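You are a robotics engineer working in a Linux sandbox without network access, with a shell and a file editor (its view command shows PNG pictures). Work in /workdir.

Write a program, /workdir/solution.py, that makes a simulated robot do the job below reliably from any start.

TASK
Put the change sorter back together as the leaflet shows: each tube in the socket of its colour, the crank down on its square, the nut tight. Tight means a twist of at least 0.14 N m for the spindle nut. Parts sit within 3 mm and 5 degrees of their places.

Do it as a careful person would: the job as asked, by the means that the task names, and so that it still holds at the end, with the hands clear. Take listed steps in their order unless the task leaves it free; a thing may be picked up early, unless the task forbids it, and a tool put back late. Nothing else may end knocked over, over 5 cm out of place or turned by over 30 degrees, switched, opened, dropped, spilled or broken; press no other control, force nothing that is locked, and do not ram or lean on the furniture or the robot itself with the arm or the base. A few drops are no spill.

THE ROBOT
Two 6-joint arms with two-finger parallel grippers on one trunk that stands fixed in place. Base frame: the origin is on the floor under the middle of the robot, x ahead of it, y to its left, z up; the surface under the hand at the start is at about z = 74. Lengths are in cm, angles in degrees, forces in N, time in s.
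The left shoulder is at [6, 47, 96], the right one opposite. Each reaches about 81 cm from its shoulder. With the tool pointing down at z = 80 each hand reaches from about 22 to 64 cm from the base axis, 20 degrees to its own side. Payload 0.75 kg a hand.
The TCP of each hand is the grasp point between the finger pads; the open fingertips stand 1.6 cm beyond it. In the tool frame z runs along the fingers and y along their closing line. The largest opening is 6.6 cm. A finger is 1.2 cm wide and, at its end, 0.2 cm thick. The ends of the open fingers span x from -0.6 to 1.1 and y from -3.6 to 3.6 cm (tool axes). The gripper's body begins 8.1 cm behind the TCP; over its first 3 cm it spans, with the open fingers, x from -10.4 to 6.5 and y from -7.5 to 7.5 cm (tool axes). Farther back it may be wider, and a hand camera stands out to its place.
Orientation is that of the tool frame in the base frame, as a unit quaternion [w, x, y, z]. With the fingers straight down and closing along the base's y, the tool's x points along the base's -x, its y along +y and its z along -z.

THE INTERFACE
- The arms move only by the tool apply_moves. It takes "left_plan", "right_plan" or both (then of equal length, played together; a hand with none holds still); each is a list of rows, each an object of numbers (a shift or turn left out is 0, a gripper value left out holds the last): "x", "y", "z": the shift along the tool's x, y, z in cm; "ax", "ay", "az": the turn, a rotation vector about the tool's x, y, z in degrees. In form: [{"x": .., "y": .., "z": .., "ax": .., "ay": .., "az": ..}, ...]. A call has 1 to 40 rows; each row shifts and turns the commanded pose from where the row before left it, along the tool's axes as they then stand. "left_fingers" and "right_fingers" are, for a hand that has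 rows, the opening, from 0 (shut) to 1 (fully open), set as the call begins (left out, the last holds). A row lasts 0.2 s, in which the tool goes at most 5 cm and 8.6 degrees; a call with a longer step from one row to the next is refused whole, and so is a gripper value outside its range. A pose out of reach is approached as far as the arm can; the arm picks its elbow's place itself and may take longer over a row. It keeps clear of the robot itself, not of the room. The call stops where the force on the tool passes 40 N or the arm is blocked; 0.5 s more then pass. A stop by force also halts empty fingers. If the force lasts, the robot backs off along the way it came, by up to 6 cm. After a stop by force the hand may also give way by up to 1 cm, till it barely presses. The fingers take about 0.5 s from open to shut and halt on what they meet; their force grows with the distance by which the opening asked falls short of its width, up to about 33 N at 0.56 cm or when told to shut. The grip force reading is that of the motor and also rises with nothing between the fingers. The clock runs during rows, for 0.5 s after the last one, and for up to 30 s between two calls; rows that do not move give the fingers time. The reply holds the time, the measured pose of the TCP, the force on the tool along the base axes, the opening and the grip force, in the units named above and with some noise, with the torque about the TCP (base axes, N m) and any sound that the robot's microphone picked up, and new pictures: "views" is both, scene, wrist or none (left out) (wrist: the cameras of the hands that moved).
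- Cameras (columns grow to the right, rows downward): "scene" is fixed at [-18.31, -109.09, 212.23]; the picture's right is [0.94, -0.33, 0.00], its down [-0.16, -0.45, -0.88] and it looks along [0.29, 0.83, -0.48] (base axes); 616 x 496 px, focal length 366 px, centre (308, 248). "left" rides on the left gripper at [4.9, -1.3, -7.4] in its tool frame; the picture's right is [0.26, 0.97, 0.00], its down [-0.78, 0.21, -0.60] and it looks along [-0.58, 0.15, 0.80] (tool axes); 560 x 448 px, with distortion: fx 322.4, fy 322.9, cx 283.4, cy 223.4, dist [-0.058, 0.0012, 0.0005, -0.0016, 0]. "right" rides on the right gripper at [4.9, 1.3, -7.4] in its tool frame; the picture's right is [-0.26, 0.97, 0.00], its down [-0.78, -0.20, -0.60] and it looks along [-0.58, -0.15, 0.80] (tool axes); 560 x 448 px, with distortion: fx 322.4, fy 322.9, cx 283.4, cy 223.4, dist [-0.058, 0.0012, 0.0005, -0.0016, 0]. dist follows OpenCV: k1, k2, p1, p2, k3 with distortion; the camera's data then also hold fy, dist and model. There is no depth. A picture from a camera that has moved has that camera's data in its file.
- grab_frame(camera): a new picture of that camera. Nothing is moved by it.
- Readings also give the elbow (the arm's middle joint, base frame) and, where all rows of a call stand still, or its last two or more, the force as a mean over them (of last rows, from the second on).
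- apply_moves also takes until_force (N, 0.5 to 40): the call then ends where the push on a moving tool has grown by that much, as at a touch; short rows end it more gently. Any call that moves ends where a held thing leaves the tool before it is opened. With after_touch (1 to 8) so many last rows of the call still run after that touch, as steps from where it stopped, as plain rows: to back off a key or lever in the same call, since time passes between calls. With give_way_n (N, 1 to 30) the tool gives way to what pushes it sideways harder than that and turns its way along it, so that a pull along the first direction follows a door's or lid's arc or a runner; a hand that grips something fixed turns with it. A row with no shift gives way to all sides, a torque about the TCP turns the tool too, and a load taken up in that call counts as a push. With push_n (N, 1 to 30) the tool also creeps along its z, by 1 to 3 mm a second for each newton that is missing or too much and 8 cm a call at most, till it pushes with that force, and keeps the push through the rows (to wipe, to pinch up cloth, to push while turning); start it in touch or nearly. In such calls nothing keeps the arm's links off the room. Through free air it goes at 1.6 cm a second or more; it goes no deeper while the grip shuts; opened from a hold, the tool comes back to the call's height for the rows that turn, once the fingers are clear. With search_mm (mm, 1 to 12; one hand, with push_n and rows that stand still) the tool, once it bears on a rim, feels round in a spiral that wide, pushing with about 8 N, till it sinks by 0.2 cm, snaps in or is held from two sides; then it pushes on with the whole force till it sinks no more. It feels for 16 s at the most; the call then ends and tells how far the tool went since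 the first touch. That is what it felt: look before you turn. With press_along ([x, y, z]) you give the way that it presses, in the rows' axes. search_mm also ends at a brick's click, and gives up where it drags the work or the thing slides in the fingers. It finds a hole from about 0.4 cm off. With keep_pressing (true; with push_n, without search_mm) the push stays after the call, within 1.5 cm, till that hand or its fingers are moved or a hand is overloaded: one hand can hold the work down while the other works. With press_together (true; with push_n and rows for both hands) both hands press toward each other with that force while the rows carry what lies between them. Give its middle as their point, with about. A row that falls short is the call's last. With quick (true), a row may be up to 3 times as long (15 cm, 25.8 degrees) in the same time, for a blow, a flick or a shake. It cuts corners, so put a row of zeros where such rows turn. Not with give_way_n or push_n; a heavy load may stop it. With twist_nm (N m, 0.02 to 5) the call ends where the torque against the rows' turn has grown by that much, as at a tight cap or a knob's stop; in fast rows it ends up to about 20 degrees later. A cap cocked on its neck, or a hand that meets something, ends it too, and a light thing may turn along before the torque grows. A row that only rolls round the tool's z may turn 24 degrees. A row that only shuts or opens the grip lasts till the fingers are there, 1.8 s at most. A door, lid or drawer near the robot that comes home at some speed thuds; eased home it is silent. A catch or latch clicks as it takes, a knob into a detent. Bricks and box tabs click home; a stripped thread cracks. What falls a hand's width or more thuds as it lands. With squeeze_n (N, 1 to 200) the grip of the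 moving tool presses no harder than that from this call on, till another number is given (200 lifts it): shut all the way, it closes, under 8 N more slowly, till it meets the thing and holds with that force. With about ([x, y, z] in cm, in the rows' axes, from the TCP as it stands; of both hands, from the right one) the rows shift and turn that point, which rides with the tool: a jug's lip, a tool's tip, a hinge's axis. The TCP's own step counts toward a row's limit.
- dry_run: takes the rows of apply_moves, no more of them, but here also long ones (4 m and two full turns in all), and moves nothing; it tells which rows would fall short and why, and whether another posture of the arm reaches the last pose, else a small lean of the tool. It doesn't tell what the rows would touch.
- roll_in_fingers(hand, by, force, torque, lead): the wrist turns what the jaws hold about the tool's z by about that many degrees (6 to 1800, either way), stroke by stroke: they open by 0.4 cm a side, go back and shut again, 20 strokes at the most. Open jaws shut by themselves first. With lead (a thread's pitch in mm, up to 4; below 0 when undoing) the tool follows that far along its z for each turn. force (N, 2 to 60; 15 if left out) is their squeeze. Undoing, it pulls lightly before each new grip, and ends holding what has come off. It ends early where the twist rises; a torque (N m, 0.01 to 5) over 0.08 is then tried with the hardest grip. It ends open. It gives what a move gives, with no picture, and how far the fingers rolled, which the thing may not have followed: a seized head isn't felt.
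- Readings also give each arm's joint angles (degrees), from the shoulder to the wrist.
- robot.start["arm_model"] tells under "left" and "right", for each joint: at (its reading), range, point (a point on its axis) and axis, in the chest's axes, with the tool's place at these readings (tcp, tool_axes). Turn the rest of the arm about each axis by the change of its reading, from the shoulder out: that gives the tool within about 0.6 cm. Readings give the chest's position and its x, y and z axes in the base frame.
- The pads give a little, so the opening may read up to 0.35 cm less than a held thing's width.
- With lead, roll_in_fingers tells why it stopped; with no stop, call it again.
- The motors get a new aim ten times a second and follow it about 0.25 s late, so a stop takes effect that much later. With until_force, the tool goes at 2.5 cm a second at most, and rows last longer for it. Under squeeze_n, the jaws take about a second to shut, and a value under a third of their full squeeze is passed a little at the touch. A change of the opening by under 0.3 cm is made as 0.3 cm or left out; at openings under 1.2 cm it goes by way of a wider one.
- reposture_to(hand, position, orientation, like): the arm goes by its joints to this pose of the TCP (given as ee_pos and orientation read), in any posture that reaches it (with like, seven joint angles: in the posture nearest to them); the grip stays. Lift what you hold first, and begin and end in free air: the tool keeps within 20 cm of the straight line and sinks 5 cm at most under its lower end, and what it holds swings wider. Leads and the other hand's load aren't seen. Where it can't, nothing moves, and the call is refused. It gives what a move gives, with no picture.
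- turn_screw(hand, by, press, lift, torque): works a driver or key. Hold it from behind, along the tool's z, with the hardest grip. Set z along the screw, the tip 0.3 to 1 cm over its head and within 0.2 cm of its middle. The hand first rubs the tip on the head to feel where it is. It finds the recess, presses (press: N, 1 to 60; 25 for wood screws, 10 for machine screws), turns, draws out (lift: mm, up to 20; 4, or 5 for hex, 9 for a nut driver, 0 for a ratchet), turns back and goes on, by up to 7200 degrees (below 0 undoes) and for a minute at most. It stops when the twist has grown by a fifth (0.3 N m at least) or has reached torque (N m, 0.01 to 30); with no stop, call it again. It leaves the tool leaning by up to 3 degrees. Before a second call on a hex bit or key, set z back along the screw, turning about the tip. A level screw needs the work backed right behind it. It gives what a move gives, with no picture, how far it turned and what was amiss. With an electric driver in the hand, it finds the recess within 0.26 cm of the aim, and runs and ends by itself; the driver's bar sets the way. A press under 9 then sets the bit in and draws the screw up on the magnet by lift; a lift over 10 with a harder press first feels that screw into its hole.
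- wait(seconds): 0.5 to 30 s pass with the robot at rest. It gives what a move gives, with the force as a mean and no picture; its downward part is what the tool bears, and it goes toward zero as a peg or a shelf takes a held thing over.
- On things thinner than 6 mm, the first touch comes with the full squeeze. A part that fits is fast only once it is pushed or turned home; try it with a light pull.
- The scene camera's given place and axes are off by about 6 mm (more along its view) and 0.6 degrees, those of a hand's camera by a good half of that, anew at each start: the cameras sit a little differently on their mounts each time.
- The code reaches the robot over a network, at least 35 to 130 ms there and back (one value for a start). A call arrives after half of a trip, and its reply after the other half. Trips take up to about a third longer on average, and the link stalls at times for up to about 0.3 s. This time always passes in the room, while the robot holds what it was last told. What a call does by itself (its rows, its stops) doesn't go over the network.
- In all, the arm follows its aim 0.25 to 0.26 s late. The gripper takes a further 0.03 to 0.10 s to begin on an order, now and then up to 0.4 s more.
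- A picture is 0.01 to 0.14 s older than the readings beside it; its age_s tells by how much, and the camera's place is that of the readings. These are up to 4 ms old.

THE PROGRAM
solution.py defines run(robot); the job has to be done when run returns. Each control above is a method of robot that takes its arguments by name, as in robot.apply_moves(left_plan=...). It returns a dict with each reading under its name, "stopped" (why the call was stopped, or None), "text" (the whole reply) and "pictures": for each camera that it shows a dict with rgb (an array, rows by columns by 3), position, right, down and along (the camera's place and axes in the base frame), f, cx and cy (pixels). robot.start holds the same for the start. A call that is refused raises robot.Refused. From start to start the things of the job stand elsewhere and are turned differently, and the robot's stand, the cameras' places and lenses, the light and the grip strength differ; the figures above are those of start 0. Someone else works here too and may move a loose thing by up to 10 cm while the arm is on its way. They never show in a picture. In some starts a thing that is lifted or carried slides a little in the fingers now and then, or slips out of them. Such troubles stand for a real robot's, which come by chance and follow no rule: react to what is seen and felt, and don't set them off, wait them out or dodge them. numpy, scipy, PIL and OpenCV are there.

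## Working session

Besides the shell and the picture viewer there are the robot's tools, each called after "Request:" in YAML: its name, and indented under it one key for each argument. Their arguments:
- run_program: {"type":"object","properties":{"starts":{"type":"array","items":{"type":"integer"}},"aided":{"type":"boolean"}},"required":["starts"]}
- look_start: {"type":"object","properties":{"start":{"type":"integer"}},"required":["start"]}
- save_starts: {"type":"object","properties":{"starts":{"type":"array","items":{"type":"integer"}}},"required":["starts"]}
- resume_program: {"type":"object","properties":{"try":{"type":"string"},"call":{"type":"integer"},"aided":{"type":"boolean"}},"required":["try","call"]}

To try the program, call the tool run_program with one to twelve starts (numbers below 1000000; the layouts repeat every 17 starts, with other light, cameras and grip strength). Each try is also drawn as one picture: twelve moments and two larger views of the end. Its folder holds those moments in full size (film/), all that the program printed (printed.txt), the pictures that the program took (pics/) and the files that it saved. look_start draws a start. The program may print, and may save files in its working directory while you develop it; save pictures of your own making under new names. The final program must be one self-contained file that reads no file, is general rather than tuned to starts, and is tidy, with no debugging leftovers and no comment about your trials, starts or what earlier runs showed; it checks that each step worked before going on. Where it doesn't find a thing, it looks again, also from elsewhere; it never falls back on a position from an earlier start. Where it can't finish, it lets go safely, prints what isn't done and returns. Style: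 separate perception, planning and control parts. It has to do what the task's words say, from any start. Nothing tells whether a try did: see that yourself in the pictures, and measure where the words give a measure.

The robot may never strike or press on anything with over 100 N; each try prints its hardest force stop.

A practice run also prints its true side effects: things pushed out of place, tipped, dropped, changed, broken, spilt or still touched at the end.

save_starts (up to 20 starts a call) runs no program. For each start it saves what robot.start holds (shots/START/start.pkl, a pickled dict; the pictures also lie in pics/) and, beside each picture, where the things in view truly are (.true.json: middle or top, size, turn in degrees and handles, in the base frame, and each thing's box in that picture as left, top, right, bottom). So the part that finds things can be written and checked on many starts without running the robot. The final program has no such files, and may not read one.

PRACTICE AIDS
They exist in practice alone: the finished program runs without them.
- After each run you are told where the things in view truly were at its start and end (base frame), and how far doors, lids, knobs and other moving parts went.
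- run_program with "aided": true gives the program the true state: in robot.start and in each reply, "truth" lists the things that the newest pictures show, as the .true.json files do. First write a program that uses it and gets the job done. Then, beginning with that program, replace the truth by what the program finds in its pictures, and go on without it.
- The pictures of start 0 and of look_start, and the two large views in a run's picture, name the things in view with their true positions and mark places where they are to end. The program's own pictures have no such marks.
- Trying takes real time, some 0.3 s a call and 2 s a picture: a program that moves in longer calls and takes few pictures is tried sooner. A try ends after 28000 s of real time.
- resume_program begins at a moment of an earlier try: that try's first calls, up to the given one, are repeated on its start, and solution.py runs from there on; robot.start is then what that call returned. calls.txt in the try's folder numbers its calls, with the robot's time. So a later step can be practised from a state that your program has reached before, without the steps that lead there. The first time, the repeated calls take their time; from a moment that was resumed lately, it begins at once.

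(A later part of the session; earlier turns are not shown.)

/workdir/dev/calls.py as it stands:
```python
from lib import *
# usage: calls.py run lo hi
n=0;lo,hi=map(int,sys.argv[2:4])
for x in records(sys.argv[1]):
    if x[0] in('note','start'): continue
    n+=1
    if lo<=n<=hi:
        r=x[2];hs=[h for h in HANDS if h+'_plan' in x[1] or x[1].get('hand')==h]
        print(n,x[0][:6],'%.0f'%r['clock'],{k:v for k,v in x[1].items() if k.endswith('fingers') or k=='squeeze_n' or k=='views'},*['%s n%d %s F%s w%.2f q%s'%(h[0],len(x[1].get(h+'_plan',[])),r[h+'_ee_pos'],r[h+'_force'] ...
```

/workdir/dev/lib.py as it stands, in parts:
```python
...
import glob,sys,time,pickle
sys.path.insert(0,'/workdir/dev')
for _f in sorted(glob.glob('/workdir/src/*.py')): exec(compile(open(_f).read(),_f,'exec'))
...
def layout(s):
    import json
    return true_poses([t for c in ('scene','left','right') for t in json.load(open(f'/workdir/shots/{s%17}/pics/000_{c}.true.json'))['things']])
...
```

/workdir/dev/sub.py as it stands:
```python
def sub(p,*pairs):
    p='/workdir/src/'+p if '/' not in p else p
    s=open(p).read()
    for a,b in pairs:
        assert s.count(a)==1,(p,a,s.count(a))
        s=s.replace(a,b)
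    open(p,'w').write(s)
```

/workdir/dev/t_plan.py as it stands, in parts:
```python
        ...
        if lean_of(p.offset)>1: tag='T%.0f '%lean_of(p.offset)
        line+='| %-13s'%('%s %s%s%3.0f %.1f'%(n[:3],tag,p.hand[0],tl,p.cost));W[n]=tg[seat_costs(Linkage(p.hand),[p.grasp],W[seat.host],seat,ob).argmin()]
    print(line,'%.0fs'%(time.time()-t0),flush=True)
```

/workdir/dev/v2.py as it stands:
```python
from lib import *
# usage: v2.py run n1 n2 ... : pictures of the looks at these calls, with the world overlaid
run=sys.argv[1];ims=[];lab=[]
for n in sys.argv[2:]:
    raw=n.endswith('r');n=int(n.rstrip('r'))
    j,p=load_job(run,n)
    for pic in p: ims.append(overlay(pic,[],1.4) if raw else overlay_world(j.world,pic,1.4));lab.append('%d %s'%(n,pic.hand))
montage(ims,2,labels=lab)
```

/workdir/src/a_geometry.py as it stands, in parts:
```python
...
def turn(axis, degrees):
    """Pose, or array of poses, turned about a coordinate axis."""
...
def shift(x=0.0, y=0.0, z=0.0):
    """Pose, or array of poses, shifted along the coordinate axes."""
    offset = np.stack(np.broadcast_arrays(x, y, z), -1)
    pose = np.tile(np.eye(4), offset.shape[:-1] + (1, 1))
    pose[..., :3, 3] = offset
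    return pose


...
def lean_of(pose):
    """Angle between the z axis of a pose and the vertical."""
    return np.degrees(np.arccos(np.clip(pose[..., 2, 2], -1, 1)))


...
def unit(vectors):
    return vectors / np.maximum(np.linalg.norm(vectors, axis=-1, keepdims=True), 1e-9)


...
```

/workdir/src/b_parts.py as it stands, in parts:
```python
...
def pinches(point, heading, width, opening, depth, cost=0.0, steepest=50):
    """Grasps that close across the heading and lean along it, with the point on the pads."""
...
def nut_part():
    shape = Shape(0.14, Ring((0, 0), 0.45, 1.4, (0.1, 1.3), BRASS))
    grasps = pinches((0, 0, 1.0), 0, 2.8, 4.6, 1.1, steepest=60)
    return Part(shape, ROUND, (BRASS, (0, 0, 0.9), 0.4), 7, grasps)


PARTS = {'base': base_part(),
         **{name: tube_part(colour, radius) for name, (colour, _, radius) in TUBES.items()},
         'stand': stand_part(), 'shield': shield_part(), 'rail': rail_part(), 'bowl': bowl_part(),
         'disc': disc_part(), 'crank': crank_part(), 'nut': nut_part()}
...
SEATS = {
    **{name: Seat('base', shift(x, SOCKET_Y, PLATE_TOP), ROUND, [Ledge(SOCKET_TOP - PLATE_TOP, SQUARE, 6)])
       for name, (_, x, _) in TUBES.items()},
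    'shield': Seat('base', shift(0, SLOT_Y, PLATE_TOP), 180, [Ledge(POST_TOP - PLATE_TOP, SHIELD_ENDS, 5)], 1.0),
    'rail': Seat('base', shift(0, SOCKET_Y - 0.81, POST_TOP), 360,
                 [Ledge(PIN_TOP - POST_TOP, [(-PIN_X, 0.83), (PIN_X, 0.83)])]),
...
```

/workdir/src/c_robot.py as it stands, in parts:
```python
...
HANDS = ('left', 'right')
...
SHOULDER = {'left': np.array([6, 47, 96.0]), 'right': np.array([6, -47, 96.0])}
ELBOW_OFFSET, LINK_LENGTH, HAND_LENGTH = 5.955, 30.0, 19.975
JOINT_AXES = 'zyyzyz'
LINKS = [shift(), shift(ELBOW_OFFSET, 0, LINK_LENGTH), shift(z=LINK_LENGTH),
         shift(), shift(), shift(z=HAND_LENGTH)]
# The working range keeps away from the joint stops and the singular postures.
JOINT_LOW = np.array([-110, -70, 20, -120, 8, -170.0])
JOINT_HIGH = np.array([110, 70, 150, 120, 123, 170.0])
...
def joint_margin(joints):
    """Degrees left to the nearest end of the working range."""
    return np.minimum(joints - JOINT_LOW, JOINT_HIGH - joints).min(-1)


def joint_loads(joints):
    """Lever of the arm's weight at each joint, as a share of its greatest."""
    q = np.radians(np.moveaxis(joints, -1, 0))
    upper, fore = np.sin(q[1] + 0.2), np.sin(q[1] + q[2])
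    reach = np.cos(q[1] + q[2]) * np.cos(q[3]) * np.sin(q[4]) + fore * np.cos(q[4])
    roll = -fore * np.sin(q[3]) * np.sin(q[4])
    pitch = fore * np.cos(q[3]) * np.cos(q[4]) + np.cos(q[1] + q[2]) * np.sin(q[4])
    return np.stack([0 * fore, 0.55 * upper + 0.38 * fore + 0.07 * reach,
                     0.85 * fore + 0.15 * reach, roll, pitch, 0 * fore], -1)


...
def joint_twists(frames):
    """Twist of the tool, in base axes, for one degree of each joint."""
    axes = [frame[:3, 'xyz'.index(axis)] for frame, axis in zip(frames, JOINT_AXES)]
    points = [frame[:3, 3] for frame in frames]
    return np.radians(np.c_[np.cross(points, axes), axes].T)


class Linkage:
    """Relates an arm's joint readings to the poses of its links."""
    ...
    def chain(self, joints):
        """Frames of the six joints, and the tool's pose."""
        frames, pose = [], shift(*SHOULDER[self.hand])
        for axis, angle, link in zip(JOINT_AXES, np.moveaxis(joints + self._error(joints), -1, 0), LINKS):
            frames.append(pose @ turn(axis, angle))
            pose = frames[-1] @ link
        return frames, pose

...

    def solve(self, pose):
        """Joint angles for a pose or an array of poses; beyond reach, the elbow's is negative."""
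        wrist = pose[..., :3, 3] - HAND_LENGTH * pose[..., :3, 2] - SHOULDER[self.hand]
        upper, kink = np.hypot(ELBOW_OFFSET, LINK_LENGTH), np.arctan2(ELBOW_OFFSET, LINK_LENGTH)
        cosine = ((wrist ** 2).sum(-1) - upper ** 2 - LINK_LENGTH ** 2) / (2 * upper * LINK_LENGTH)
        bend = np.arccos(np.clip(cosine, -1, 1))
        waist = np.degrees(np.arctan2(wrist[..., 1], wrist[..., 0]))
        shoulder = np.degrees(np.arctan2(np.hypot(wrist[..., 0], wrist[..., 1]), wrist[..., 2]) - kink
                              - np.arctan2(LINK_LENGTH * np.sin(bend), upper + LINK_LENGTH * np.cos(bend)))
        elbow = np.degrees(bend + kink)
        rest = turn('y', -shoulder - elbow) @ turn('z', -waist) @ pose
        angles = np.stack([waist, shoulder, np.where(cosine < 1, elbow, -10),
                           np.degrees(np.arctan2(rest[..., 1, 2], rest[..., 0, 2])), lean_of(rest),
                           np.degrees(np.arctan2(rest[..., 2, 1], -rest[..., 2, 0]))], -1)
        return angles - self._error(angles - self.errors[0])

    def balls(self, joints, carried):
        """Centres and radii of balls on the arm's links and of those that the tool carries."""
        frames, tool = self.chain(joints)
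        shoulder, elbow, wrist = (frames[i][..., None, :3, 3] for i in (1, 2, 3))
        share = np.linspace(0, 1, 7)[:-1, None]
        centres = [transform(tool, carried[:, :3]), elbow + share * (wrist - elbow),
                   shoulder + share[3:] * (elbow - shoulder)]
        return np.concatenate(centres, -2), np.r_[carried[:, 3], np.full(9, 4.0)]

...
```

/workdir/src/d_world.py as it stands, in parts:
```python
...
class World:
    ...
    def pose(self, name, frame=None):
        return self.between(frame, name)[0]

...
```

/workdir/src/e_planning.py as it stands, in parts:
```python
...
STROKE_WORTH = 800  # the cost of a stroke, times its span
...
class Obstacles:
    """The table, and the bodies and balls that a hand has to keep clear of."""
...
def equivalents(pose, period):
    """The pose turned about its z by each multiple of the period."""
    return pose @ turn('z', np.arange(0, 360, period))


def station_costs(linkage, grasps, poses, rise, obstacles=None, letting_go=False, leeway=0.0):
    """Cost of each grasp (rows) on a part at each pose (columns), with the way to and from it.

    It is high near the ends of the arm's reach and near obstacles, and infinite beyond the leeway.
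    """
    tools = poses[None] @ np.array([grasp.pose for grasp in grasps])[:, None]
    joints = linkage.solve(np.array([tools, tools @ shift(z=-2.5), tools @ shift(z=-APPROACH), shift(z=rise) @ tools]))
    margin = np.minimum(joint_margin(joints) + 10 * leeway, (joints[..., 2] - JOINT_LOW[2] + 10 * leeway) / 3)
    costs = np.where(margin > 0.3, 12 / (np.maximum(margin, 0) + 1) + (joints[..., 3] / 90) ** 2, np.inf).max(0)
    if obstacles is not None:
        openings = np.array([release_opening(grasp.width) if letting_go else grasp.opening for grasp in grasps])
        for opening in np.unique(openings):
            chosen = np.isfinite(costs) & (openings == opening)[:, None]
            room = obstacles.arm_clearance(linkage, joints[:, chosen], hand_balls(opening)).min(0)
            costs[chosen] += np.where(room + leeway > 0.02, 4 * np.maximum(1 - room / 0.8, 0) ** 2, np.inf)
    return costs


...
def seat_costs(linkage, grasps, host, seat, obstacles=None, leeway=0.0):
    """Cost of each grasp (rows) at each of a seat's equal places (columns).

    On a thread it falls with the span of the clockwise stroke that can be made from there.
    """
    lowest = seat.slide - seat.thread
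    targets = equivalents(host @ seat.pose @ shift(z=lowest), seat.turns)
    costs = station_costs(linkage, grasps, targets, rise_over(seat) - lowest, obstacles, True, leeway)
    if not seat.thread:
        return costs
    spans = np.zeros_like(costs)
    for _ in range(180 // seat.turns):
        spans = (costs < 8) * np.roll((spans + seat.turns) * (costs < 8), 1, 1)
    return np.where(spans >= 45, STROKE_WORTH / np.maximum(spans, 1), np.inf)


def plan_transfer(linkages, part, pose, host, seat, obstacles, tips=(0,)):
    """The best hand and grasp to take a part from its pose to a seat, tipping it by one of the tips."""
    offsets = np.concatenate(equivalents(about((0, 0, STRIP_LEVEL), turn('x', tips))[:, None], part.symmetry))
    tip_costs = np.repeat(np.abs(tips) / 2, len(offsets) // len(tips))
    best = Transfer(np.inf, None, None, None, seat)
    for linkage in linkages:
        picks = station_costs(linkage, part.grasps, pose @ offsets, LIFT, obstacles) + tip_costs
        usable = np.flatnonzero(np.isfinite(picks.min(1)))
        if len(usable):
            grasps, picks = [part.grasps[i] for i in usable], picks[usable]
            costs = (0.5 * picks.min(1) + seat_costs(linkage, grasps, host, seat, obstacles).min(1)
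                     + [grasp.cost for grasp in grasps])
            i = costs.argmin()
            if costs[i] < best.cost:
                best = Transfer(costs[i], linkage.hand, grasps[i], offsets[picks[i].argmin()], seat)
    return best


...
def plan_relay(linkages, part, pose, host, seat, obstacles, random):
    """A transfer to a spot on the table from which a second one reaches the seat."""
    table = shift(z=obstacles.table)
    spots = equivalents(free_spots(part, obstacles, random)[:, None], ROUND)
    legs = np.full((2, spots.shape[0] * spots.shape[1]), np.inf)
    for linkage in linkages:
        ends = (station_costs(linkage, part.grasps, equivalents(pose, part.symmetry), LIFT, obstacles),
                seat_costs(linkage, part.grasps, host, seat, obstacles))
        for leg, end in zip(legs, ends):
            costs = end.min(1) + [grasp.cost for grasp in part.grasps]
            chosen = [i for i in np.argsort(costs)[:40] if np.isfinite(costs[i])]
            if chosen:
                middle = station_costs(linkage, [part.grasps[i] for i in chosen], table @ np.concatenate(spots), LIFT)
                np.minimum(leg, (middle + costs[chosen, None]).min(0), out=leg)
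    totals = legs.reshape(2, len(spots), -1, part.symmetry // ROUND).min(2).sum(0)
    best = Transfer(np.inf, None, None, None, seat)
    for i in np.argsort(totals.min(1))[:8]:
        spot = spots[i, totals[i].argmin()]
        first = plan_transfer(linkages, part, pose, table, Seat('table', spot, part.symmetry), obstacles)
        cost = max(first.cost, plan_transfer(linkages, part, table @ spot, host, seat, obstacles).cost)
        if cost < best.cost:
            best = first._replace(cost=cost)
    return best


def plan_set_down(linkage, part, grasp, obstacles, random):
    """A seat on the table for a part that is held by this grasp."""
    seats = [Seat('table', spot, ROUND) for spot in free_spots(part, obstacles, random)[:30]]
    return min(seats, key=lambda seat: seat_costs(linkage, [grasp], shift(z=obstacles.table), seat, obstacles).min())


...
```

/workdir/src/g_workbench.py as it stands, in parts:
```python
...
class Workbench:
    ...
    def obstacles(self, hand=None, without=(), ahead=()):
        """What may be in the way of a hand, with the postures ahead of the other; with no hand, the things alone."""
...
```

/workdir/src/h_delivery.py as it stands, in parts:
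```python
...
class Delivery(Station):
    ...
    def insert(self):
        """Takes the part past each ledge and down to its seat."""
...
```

```bash
cd /workdir; grep -E "CHECKPOINT|pick|grip" runs/031_start51*/log.txt | head -12; python3 dev/v2.py 031_start51 20r 22r 25r 35r
```

```text
 24   62 CHECKPOINT surveyed
 24   62 pick quarter tube left 1.99 lean 20 tip 0 base
 32   77 grip quarter tube 2.77 2.91 [0.03 -0.00 -0.03 | 0.0 0.2 0.0]
 39   95 CHECKPOINT hover quarter tube
 47  108 CHECKPOINT done quarter tube
 47  108 pick dime tube left 1.15 lean 10 tip 0 base
 53  123 grip dime tube 2.12 2.27 [-0.01 -0.00 -0.05 | 0.0 0.0 -0.0]
 61  152 CHECKPOINT hover dime tube
 69  164 CHECKPOINT done dime tube
 69  164 pick nickel tube left 3.87 lean 10 tip 0 base
 75  178 grip nickel tube 2.50 2.60 [0.07 0.00 -0.03 | -0.0 0.1 -0.0]
 82  198 CHECKPOINT hover nickel tube
```

View /workdir/v/a.png

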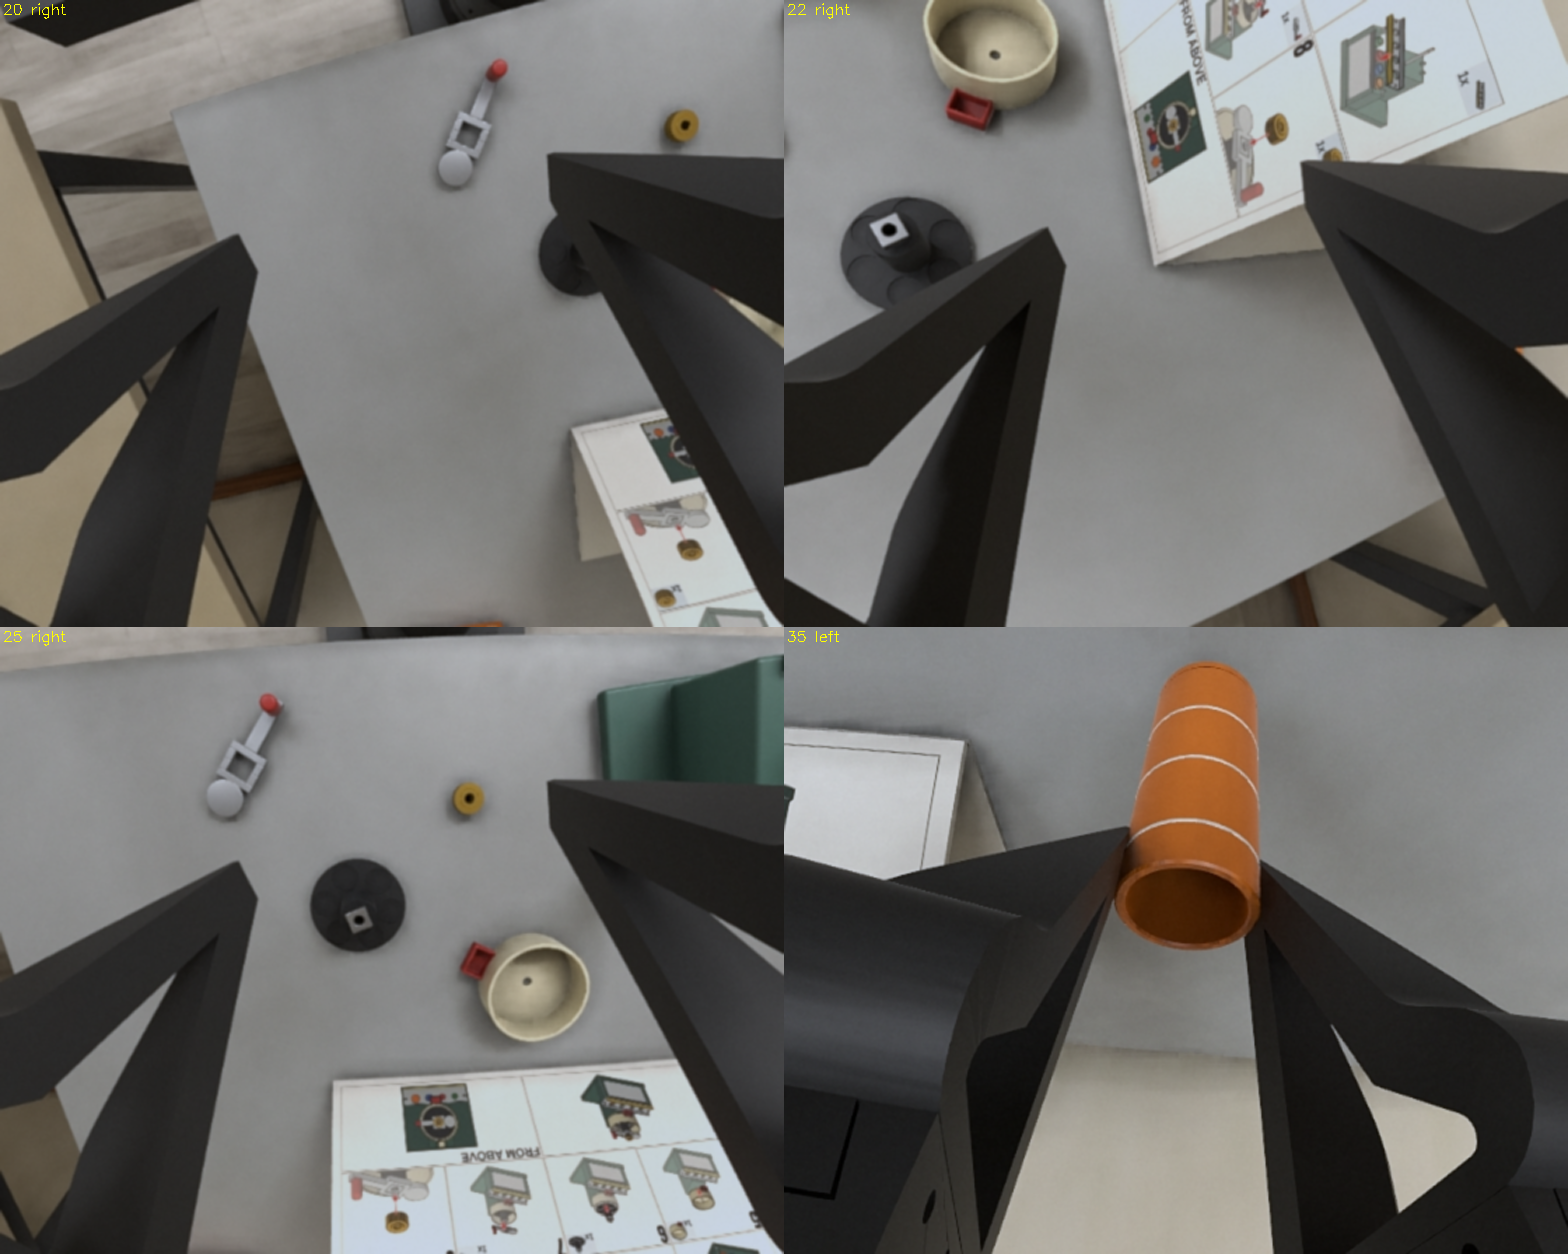

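```bash
cd /workdir; cat > /tmp/p1.py <<'E'
import sys;sys.path.insert(0,'/workdir/dev')
from sub import sub
sub('c_robot.py',
("JOINT_LOW = np.array([-110, -70, 20, -120, 8, -170.0])","JOINT_LOW = np.array([-110, -70, 25, -120, 8, -170.0])"),
("ELBOW_OFFSET, LINK_LENGTH, HAND_LENGTH = 5.955, 30.0, 19.975\n","ELBOW_OFFSET, LINK_LENGTH, HAND_LENGTH = 5.955, 30.0, 19.975\nUPPER_ARM, KINK = np.hypot(ELBOW_OFFSET, LINK_LENGTH), np.arctan2(ELBOW_OFFSET, LINK_LENGTH)\n"),
('''def joint_loads(joints):''','''def spare_reach(joints):
    """How much farther from the shoulder the wrist can go."""
    def reach(elbow):
        return (UPPER_ARM + LINK_LENGTH) * np.cos((np.radians(elbow) - KINK) / 2)

    return reach(JOINT_LOW[2]) - reach(joints[..., 2])


def joint_loads(joints):'''),
('''    def solve(self, pose):
        """Joint angles for a pose or an array of poses; beyond reach, the elbow's is negative."""
        wrist = pose[..., :3, 3] - HAND_LENGTH * pose[..., :3, 2] - SHOULDER[self.hand]
        upper, kink = np.hypot(ELBOW_OFFSET, LINK_LENGTH), np.arctan2(ELBOW_OFFSET, LINK_LENGTH)
        cosine = ((wrist ** 2).sum(-1) - upper ** 2 - LINK_LENGTH ** 2) / (2 * upper * LINK_LENGTH)
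        bend = np.arccos(np.clip(cosine, -1, 1))
        waist = np.degrees(np.arctan2(wrist[..., 1], wrist[..., 0]))
        shoulder = np.degrees(np.arctan2(np.hypot(wrist[..., 0], wrist[..., 1]), wrist[..., 2]) - kink
                              - np.arctan2(LINK_LENGTH * np.sin(bend), upper + LINK_LENGTH * np.cos(bend)))
        elbow = np.degrees(bend + kink)
        rest = turn('y', -shoulder - elbow) @ turn('z', -waist) @ pose
        angles = np.stack([waist, shoulder, np.where(cosine < 1, elbow, -10),
                           np.degrees(np.arctan2(rest[..., 1, 2], rest[..., 0, 2])), lean_of(rest),
                           np.degrees(np.arctan2(rest[..., 2, 1], -rest[..., 2, 0]))], -1)
''','''    def solve(self, pose, least_elbow=0):
        """Joint angles that come nearest to a pose, or to each of an array of poses."""
        wrist = pose[..., :3, 3] - HAND_LENGTH * pose[..., :3, 2] - SHOULDER[self.hand]
        cosine = ((wrist ** 2).sum(-1) - UPPER_ARM ** 2 - LINK_LENGTH ** 2) / (2 * UPPER_ARM * LINK_LENGTH)
        bend = np.maximum(np.arccos(np.clip(cosine, -1, 1)), np.radians(least_elbow) - KINK)
        waist = np.degrees(np.arctan2(wrist[..., 1], wrist[..., 0]))
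        shoulder = np.degrees(np.arctan2(np.hypot(wrist[..., 0], wrist[..., 1]), wrist[..., 2]) - KINK
                              - np.arctan2(LINK_LENGTH * np.sin(bend), UPPER_ARM + LINK_LENGTH * np.cos(bend)))
        elbow = np.degrees(bend + KINK)
        rest = turn('y', -shoulder - elbow) @ turn('z', -waist) @ pose
        angles = np.stack([waist, shoulder, elbow, np.degrees(np.arctan2(rest[..., 1, 2], rest[..., 0, 2])),
                           lean_of(rest), np.degrees(np.arctan2(rest[..., 2, 1], -rest[..., 2, 0]))], -1)
'''),
('''    def balls(self, joints, carried):''','''    def stretch(self, joints):
        """The way of the joints, as a unit vector, that takes the wrist straight away from the shoulder."""
        frames, tool = self.chain(joints)
        outward = unit(frames[3][:3, 3] - SHOULDER[self.hand])
        return unit(np.linalg.lstsq(joint_twists(frames), np.r_[outward, 0, 0, 0], rcond=None)[0])

    def balls(self, joints, carried):'''))
sub('c_robot.py',('''        frames, tool = self.chain(joints)
        outward =''','''        frames = self.chain(joints)[0]
        outward ='''))
sub('e_planning.py',
("""    margin = np.minimum(joint_margin(joints) + 10 * leeway, (joints[..., 2] - JOINT_LOW[2] + 10 * leeway) / 3)
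    costs = np.where(margin > 0.3, 12 / (np.maximum(margin, 0) + 1) + (joints[..., 3] / 90) ** 2, np.inf).max(0)
""","""    margin = np.minimum(joint_margin(joints) + 10 * leeway, 2 * (spare_reach(joints) + leeway))
    costs = np.where(margin > 0.3, 12 / (np.maximum(margin, 0) + 1) + (joints[..., 3] / 90) ** 2, np.inf).max(0)
"""),
('''    """Cost of each grasp (rows) at each of a seat's equal places (columns).

    On a thread it falls with the span of the clockwise stroke that can be made from there.
    """
''','''    """Cost of each grasp (rows) at each of a seat's equal places (columns).

    Also the span of the clockwise stroke that is best made from there, which is none without a thread.
    """
'''),
("""    if not seat.thread:
        return costs
    spans = np.zeros_like(costs)
    for _ in range(180 // seat.turns):
        spans = (costs < 8) * np.roll((spans + seat.turns) * (costs < 8), 1, 1)
    return np.where(spans >= 45, STROKE_WORTH / np.maximum(spans, 1), np.inf)
""","""    if not seat.thread:
        return costs, np.zeros_like(costs)
    spans = np.arange(0, 181, seat.turns)
    worst = np.maximum.accumulate([np.roll(costs, span // seat.turns, 1) for span in spans])[spans >= 40]
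    totals = STROKE_WORTH / spans[spans >= 40, None, None] + 2 * worst
    return totals.min(0), spans[spans >= 40][totals.argmin(0)]
"""),
("seat_costs(linkage, grasps, host, seat, obstacles).min(1)","seat_costs(linkage, grasps, host, seat, obstacles)[0].min(1)"),
("                seat_costs(linkage, part.grasps, host, seat, obstacles))","                seat_costs(linkage, part.grasps, host, seat, obstacles)[0])"),
("seat_costs(linkage, [grasp], shift(z=obstacles.table), seat, obstacles).min())","seat_costs(linkage, [grasp], shift(z=obstacles.table), seat, obstacles)[0].min())"),
)
sub('b_parts.py',("grasps = pinches((0, 0, 1.0), 0, 2.8, 4.6, 1.1, steepest=60)","grasps = pinches((0, 0, 1.0), 0, 2.8, 4.6, 1.1, steepest=70)"))
E
python3 /tmp/p1.py; sed -i 's/seat_costs(Linkage(p.hand),\[p.grasp\],W\[seat.host\],seat,ob).argmin()/seat_costs(Linkage(p.hand),[p.grasp],W[seat.host],seat,ob)[0].argmin()/' dev/t_plan.py
cat > dev/t_nut.py <<'E'
from lib import *
L={h:Linkage(h) for h in HANDS}
for s in range(17):
    P=layout(s);B=P['base'];out=[]
    for cy in (0,90,180,270):
        bodies=[(PARTS['base'].shape,B)]+[(PARTS[n].shape,B@SEATS[n].pose) for n in SEATS if n not in('crank','nut')]+[(PARTS['crank'].shape,B@SEATS['disc'].pose@SEATS['crank'].pose@turn('z',cy))]
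        ob=Obstacles(74,bodies);o=[]
        for h in HANDS:
            G=PARTS['nut'].grasps;c,sp=seat_costs(L[h],G,B,SEATS['nut'],ob);t=c+np.array([g.cost for g in G])[:,None];i,k=np.unravel_index(t.argmin(),t.shape)
            q=L[h].solve(equivalents(B@SEATS['nut'].pose,5)[k]@turn('z',-np.arange(0,sp[i,k]+1,5))@G[i].pose)
            o.append((t.min(),'%s c%4.1f %3.0f@%3.0f e%2.0f-%2.0f p%2.0f'%(h[0],c[i,k],sp[i,k],(180-lean_of(G[i].pose))*np.sign(G[i].pose[2,0]),q[:,2].min(),q[:,2].max(),q[:,4].min())))
        out.append(min(o)[1])
    print('%2d'%s,' | '.join(out))
E
python3 dev/t_nut.py & python3 dev/t_plan.py > /tmp/tp.txt; wait; cat /tmp/tp.txt
```

```text
 0 l c 5.8 180@ -0 e84-85 p75 | l c 5.8 180@ -0 e84-85 p75 | l c 5.8 180@ -0 e84-85 p75 | l c 5.8 180@ -0 e84-85 p75
 1 l c14.2  85@-50 e52-74 p21 | l c15.5  85@-45 e46-68 p30 | l c15.5  85@-45 e46-68 p30 | l c14.2  85@-50 e52-74 p21
 2 r c 8.7 145@-20 e64-83 p55 | r c 8.7 145@-20 e64-83 p55 | r c 8.7 145@-20 e64-83 p55 | r c 8.7 145@-20 e64-83 p55
 3 l c12.5 100@-45 e53-79 p25 | l c12.6 100@-45 e53-79 p25 | l c13.2  90@-40 e54-74 p34 | l c13.3  90@-40 e54-74 p34
 4 r c11.9 105@-40 e54-80 p31 | r c11.8 105@-40 e54-80 p31 | r c11.9 105@-40 e54-80 p31 | r c11.8 105@-40 e54-80 p31
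 5 r c11.1 110@-35 e56-79 p38 | r c11.2 110@-35 e56-79 p38 | r c11.1 110@-35 e56-79 p38 | r c11.2 110@-35 e56-79 p38
 6 l c18.2  65@-55 e46-64 p19 | r c18.3  65@-55 e46-64 p19 | r c18.2  65@-55 e46-64 p19 | l c26.0  45@-45 e41-50 p38
 7 l c11.7 105@-40 e56-81 p31 | l c11.5 110@-40 e54-81 p31 | l c11.7 105@-40 e56-81 p31 | l c11.5 110@-40 e54-81 p31
 8 r c16.9  80@-45 e44-66 p31 | r c15.1  80@-50 e50-72 p22 | r c15.1  80@-50 e50-72 p22 | r c16.9  80@-45 e44-66 p31
 9 l c11.9 100@-45 e58-82 p24 | l c12.4 100@-40 e53-77 p33 | l c12.5 100@-40 e53-77 p33 | l c12.4 100@-40 e53-77 p33
10 l c14.0  90@-50 e50-75 p20 | r c13.9  90@-50 e50-76 p20 | r c13.8  85@-50 e54-76 p20 | r c15.0  85@-45 e48-71 p29
11 l c14.4  85@-50 e51-74 p21 | l c14.5  85@-50 e51-74 p21 | l c16.0  85@-45 e45-68 p30 | l c16.1  85@-45 e45-68 p30
12 l c12.2  95@-40 e58-78 p32 | l c11.6 105@-45 e57-84 p23 | l c12.1 105@-40 e53-78 p32 | l c12.1 105@-40 e53-78 p32
13 l c10.5 115@-35 e59-83 p36 | l c10.6 115@-35 e59-83 p36 | l c10.5 115@-35 e59-83 p36 | l c10.6 115@-35 e59-83 p36
14 r c16.5  75@-45 e47-66 p31 | r c14.9  80@-50 e51-72 p22 | r c15.0  80@-50 e51-72 p22 | r c16.5  80@-45 e45-66 p31
15 l c12.4  95@-45 e56-80 p25 | l c12.5 100@-45 e53-80 p25 | l c13.1  95@-40 e51-74 p34 | l c13.2  90@-40 e53-74 p34
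16 l c13.2 105@-45 e48-78 p26 | l c12.7  95@-45 e54-78 p26 | l c12.8  95@-45 e54-78 p26 | l c13.1 105@-45 e48-78 p26
 0 | qua l 20 2.3 | dim l 10 1.2 | nic l 10 4.4 | pen l 10 4.0 | shi l  0 1.5 | rai l 10 1.0 | bow l 40 5.4 | dis r 40 3.6 | cra r 40 5.6 | nut l 20 7.8  11s
 1 | qua r 40 6.0 | dim Rl(29,-4)2.4 r 10 2.4| nic Rl(27,-6)3.4 r 40 3.4| pen Rl(31,-4)4.8 r 25 4.8| shi NONE     | rai Rl(29,-2)2.3 r 20 2.3| bow Rr(27,8)3.1 l 35 3.1| dis r 45 4.0 | cra r 40 5.4 | nut l 50 19.2 73s
 2 | qua l 10 1.4 | dim l-25 3.5 | nic l-35 3.4 | pen l 20 4.2 | shi l 10 2.4 | rai l 10 1.5 | bow r  0 1.1 | dis r 20 1.3 | cra r 10 2.7 | nut r 20 9.4  28s
 3 | qua r 20 3.2 | dim l 10 1.2 | nic l 30 3.4 | pen l 10 3.9 | shi l 20 2.4 | rai l 10 1.4 | bow r 50 5.2 | dis r 50 5.6 | cra l-30 5.2 | nut Rr(27,4)15.2 l 45 15.2 21s
 4 | qua l 10 1.1 | dim l-25 3.4 | nic l 35 3.6 | pen l 20 4.1 | shi l 10 2.2 | rai l 10 1.3 | bow r 25 3.2 | dis r 30 2.3 | cra r-25 4.0 | nut r 40 14.1 22s
 5 | qua l 40 5.9 | dim l 10 1.9 | nic l-35 3.1 | pen r 20 4.0 | shi l 25 3.0 | rai l 20 2.4 | bow r  0 7.0 | dis r 25 2.1 | cra Rr(45,-42)3.6 r 25 3.6| nut r 35 12.8 27s
 6 | qua r 30 4.4 | dim r 45 5.0 | nic Rl(43,38)7.3 l 40 3.2| pen l-30 5.5 | shi T6 l 35 6.5| rai l 20 3.6 | bow r 45 4.8 | dis r 50 4.7 | cra r 50 8.4 | nut l 45 29.1 27s
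 7 | qua l 35 5.4 | dim l 10 1.0 | nic l-35 3.0 | pen l 10 3.9 | shi l 20 2.2 | rai l 10 1.2 | bow r 30 3.0 | dis r 35 3.1 | cra r 35 5.0 | nut l 40 13.9 31s
 8 | qua l 45 6.9 | dim l 45 7.8 | nic l 40 3.7 | pen l 35 5.4 | shi T30 l 50 20.9| rai r 20 2.3 | bow r 40 3.4 | dis r 40 3.7 | cra r 35 5.2 | nut r 45 19.2 17s
 9 | qua r-25 5.7 | dim l 20 2.3 | nic r 40 3.9 | pen r 30 4.6 | shi l 30 3.0 | rai l 20 2.6 | bow r 40 3.4 | dis r 40 3.6 | cra r 40 5.7 | nut Rr(31,2)14.6 l 40 14.6 28s
10 | qua l 40 5.7 | dim l 10 1.5 | nic l-35 3.2 | pen r 30 5.1 | shi l 25 2.7 | rai l 20 2.1 | bow r 35 3.1 | dis r 40 3.4 | cra r 35 4.8 | nut r 40 18.7 24s
11 | qua l-30 5.5 | dim l 10 2.1 | nic l-35 2.9 | pen l 20 4.1 | shi T36 l 20 13.8| rai l 20 2.0 | bow r 45 5.5 | dis r 50 4.6 | cra r-40 7.4 | nut r 55 20.8 19s
12 | qua l 10 3.0 | dim l 10 1.5 | nic l-35 2.9 | pen l 10 3.6 | shi T6 l 20 4.6| rai l 10 1.2 | bow Rr(31,10)2.1 l 25 2.1| dis Rr(27,8)2.4 l 30 2.4| cra l 35 5.1 | nut l 40 14.6 51s
13 | qua Rl(27,4)5.9 r 10 1.7| dim l 10 0.9 | nic l-30 3.0 | pen l 10 3.6 | shi l 10 1.8 | rai l 10 1.0 | bow Rr(27,-10)1.8 l 20 1.8| dis r 40 3.4 | cra l 20 3.8 | nut Rr(27,6)12.2 l 35 12.2 57s
14 | qua r 25 3.5 | dim l 20 4.2 | nic l 40 3.4 | pen l-30 5.5 | shi T12 l 40 8.6| rai l 25 3.5 | bow r 40 3.3 | dis r 40 3.7 | cra r 50 7.4 | nut r 45 19.3 21s
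15 | qua l 35 5.5 | dim l 10 1.2 | nic l-35 3.3 | pen l 20 4.1 | shi l 20 2.3 | rai l 10 1.5 | bow Rr(51,-42)3.9 r 45 3.9| dis l 40 3.9 | cra l 30 4.5 | nut Rr(29,-2)15.3 l 45 15.3 30s
16 | qua l 10 1.1 | dim l 35 3.9 | nic l 20 5.1 | pen l 30 5.7 | shi l 20 2.8 | rai l 20 1.6 | bow r 45 4.8 | dis r 45 4.0 | cra r 50 7.1 | nut Rr(27,4)15.5 l 45 15.5 26s
```

```bash
cd /workdir; diff -rq src src_old3; grep -n "seat_costs\|STROKE_WORTH" src/*.py; python3 dev/calls.py 031_start51 234 243 | cut -c1-200
```

```text
Files src/b_parts.py and src_old3/b_parts.py differ
Files src/c_robot.py and src_old3/c_robot.py differ
Files src/e_planning.py and src_old3/e_planning.py differ
src/e_planning.py:10:STROKE_WORTH = 800  # the cost of a stroke, times its span
src/e_planning.py:93:def seat_costs(linkage, grasps, host, seat, obstacles=None, leeway=0.0):
src/e_planning.py:105:    totals = STROKE_WORTH / spans[spans >= 40, None, None] + 2 * worst
src/e_planning.py:119:            costs = (0.5 * picks.min(1) + seat_costs(linkage, grasps, host, seat, obstacles)[0].min(1)
src/e_planning.py:142:                seat_costs(linkage, part.grasps, host, seat, obstacles)[0])
src/e_planning.py:163:    return min(seats, key=lambda seat: seat_costs(linkage, [grasp], shift(z=obstacles.table), seat, obstacles)[0].min())
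src/h_delivery.py:21:            costs = seat_costs(self.world.linkages[hand], options, self.world.pose(seat.host), seat,
src/h_delivery.py:26:        self.span = STROKE_WORTH / self.cost if seat.thread else 0
234 apply_ 498 {'views': 'wrist'} l n1 [43.29, 22.72, 92.64] F[0.5, 0.2, -0.6] w6.57 q[ -8.  42.  91. -75. 101. -46.]  []
235 apply_ 504 {'right_fingers': 0.7575757575757576} r n19 [36.32, -32.01, 81.01] F[-1.9, -0.6, 0.4] w5.02 q[  10.   29.  109.   31.   70. -150.]  []
236 apply_ 505 {'views': 'wrist'} r n1 [36.33, -32.0, 81.0] F[-0.7, 0.4, -0.4] w5.02 q[  10.   29.  109.   31.   69. -150.]  []
237 apply_ 506 {} r n4 [34.32, -30.27, 77.93] F[1.2, 0.2, -3.0] w5.02 q[  13.   32.  112.   33.   64. -150.]  []
238 apply_ 507 {'views': 'wrist'} r n1 [34.32, -30.3, 77.92] F[-0.9, 0.5, -0.8] w5.02 q[  13.   32.  112.   33.   64. -150.]  []
239 apply_ 508 {} r n4 [33.03, -28.89, 75.94] F[-2.5, -2.2, 10.2] w5.06 q[  15.   35.  114.   36.   60. -151.]  []
240 apply_ 510 {} r n3 [33.1, -28.82, 75.92] F[-3.5, -1.8, 11.9] w5.06 q[  16.   35.  114.   36.   60. -151.]  []
241 apply_ 511 {} r n3 [33.18, -28.72, 75.95] F[-3.1, -0.3, 12.0] w5.04 q[  16.   35.  113.   36.   60. -150.]  []
242 apply_ 512 {'right_fingers': 0.0, 'squeeze_n': 200} r n3 [33.08, -28.95, 75.95] F[-4.7, -3.2, 11.7] w3.13 q[  16.   35.  114.   35.   60. -151.]  []
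243 apply_ 514 {} r n6 [32.85, -28.77, 79.76] F[-1.1, 0.4, -0.5] w3.13 q[  16.   28.  115.   35.   64. -149.]  []
```

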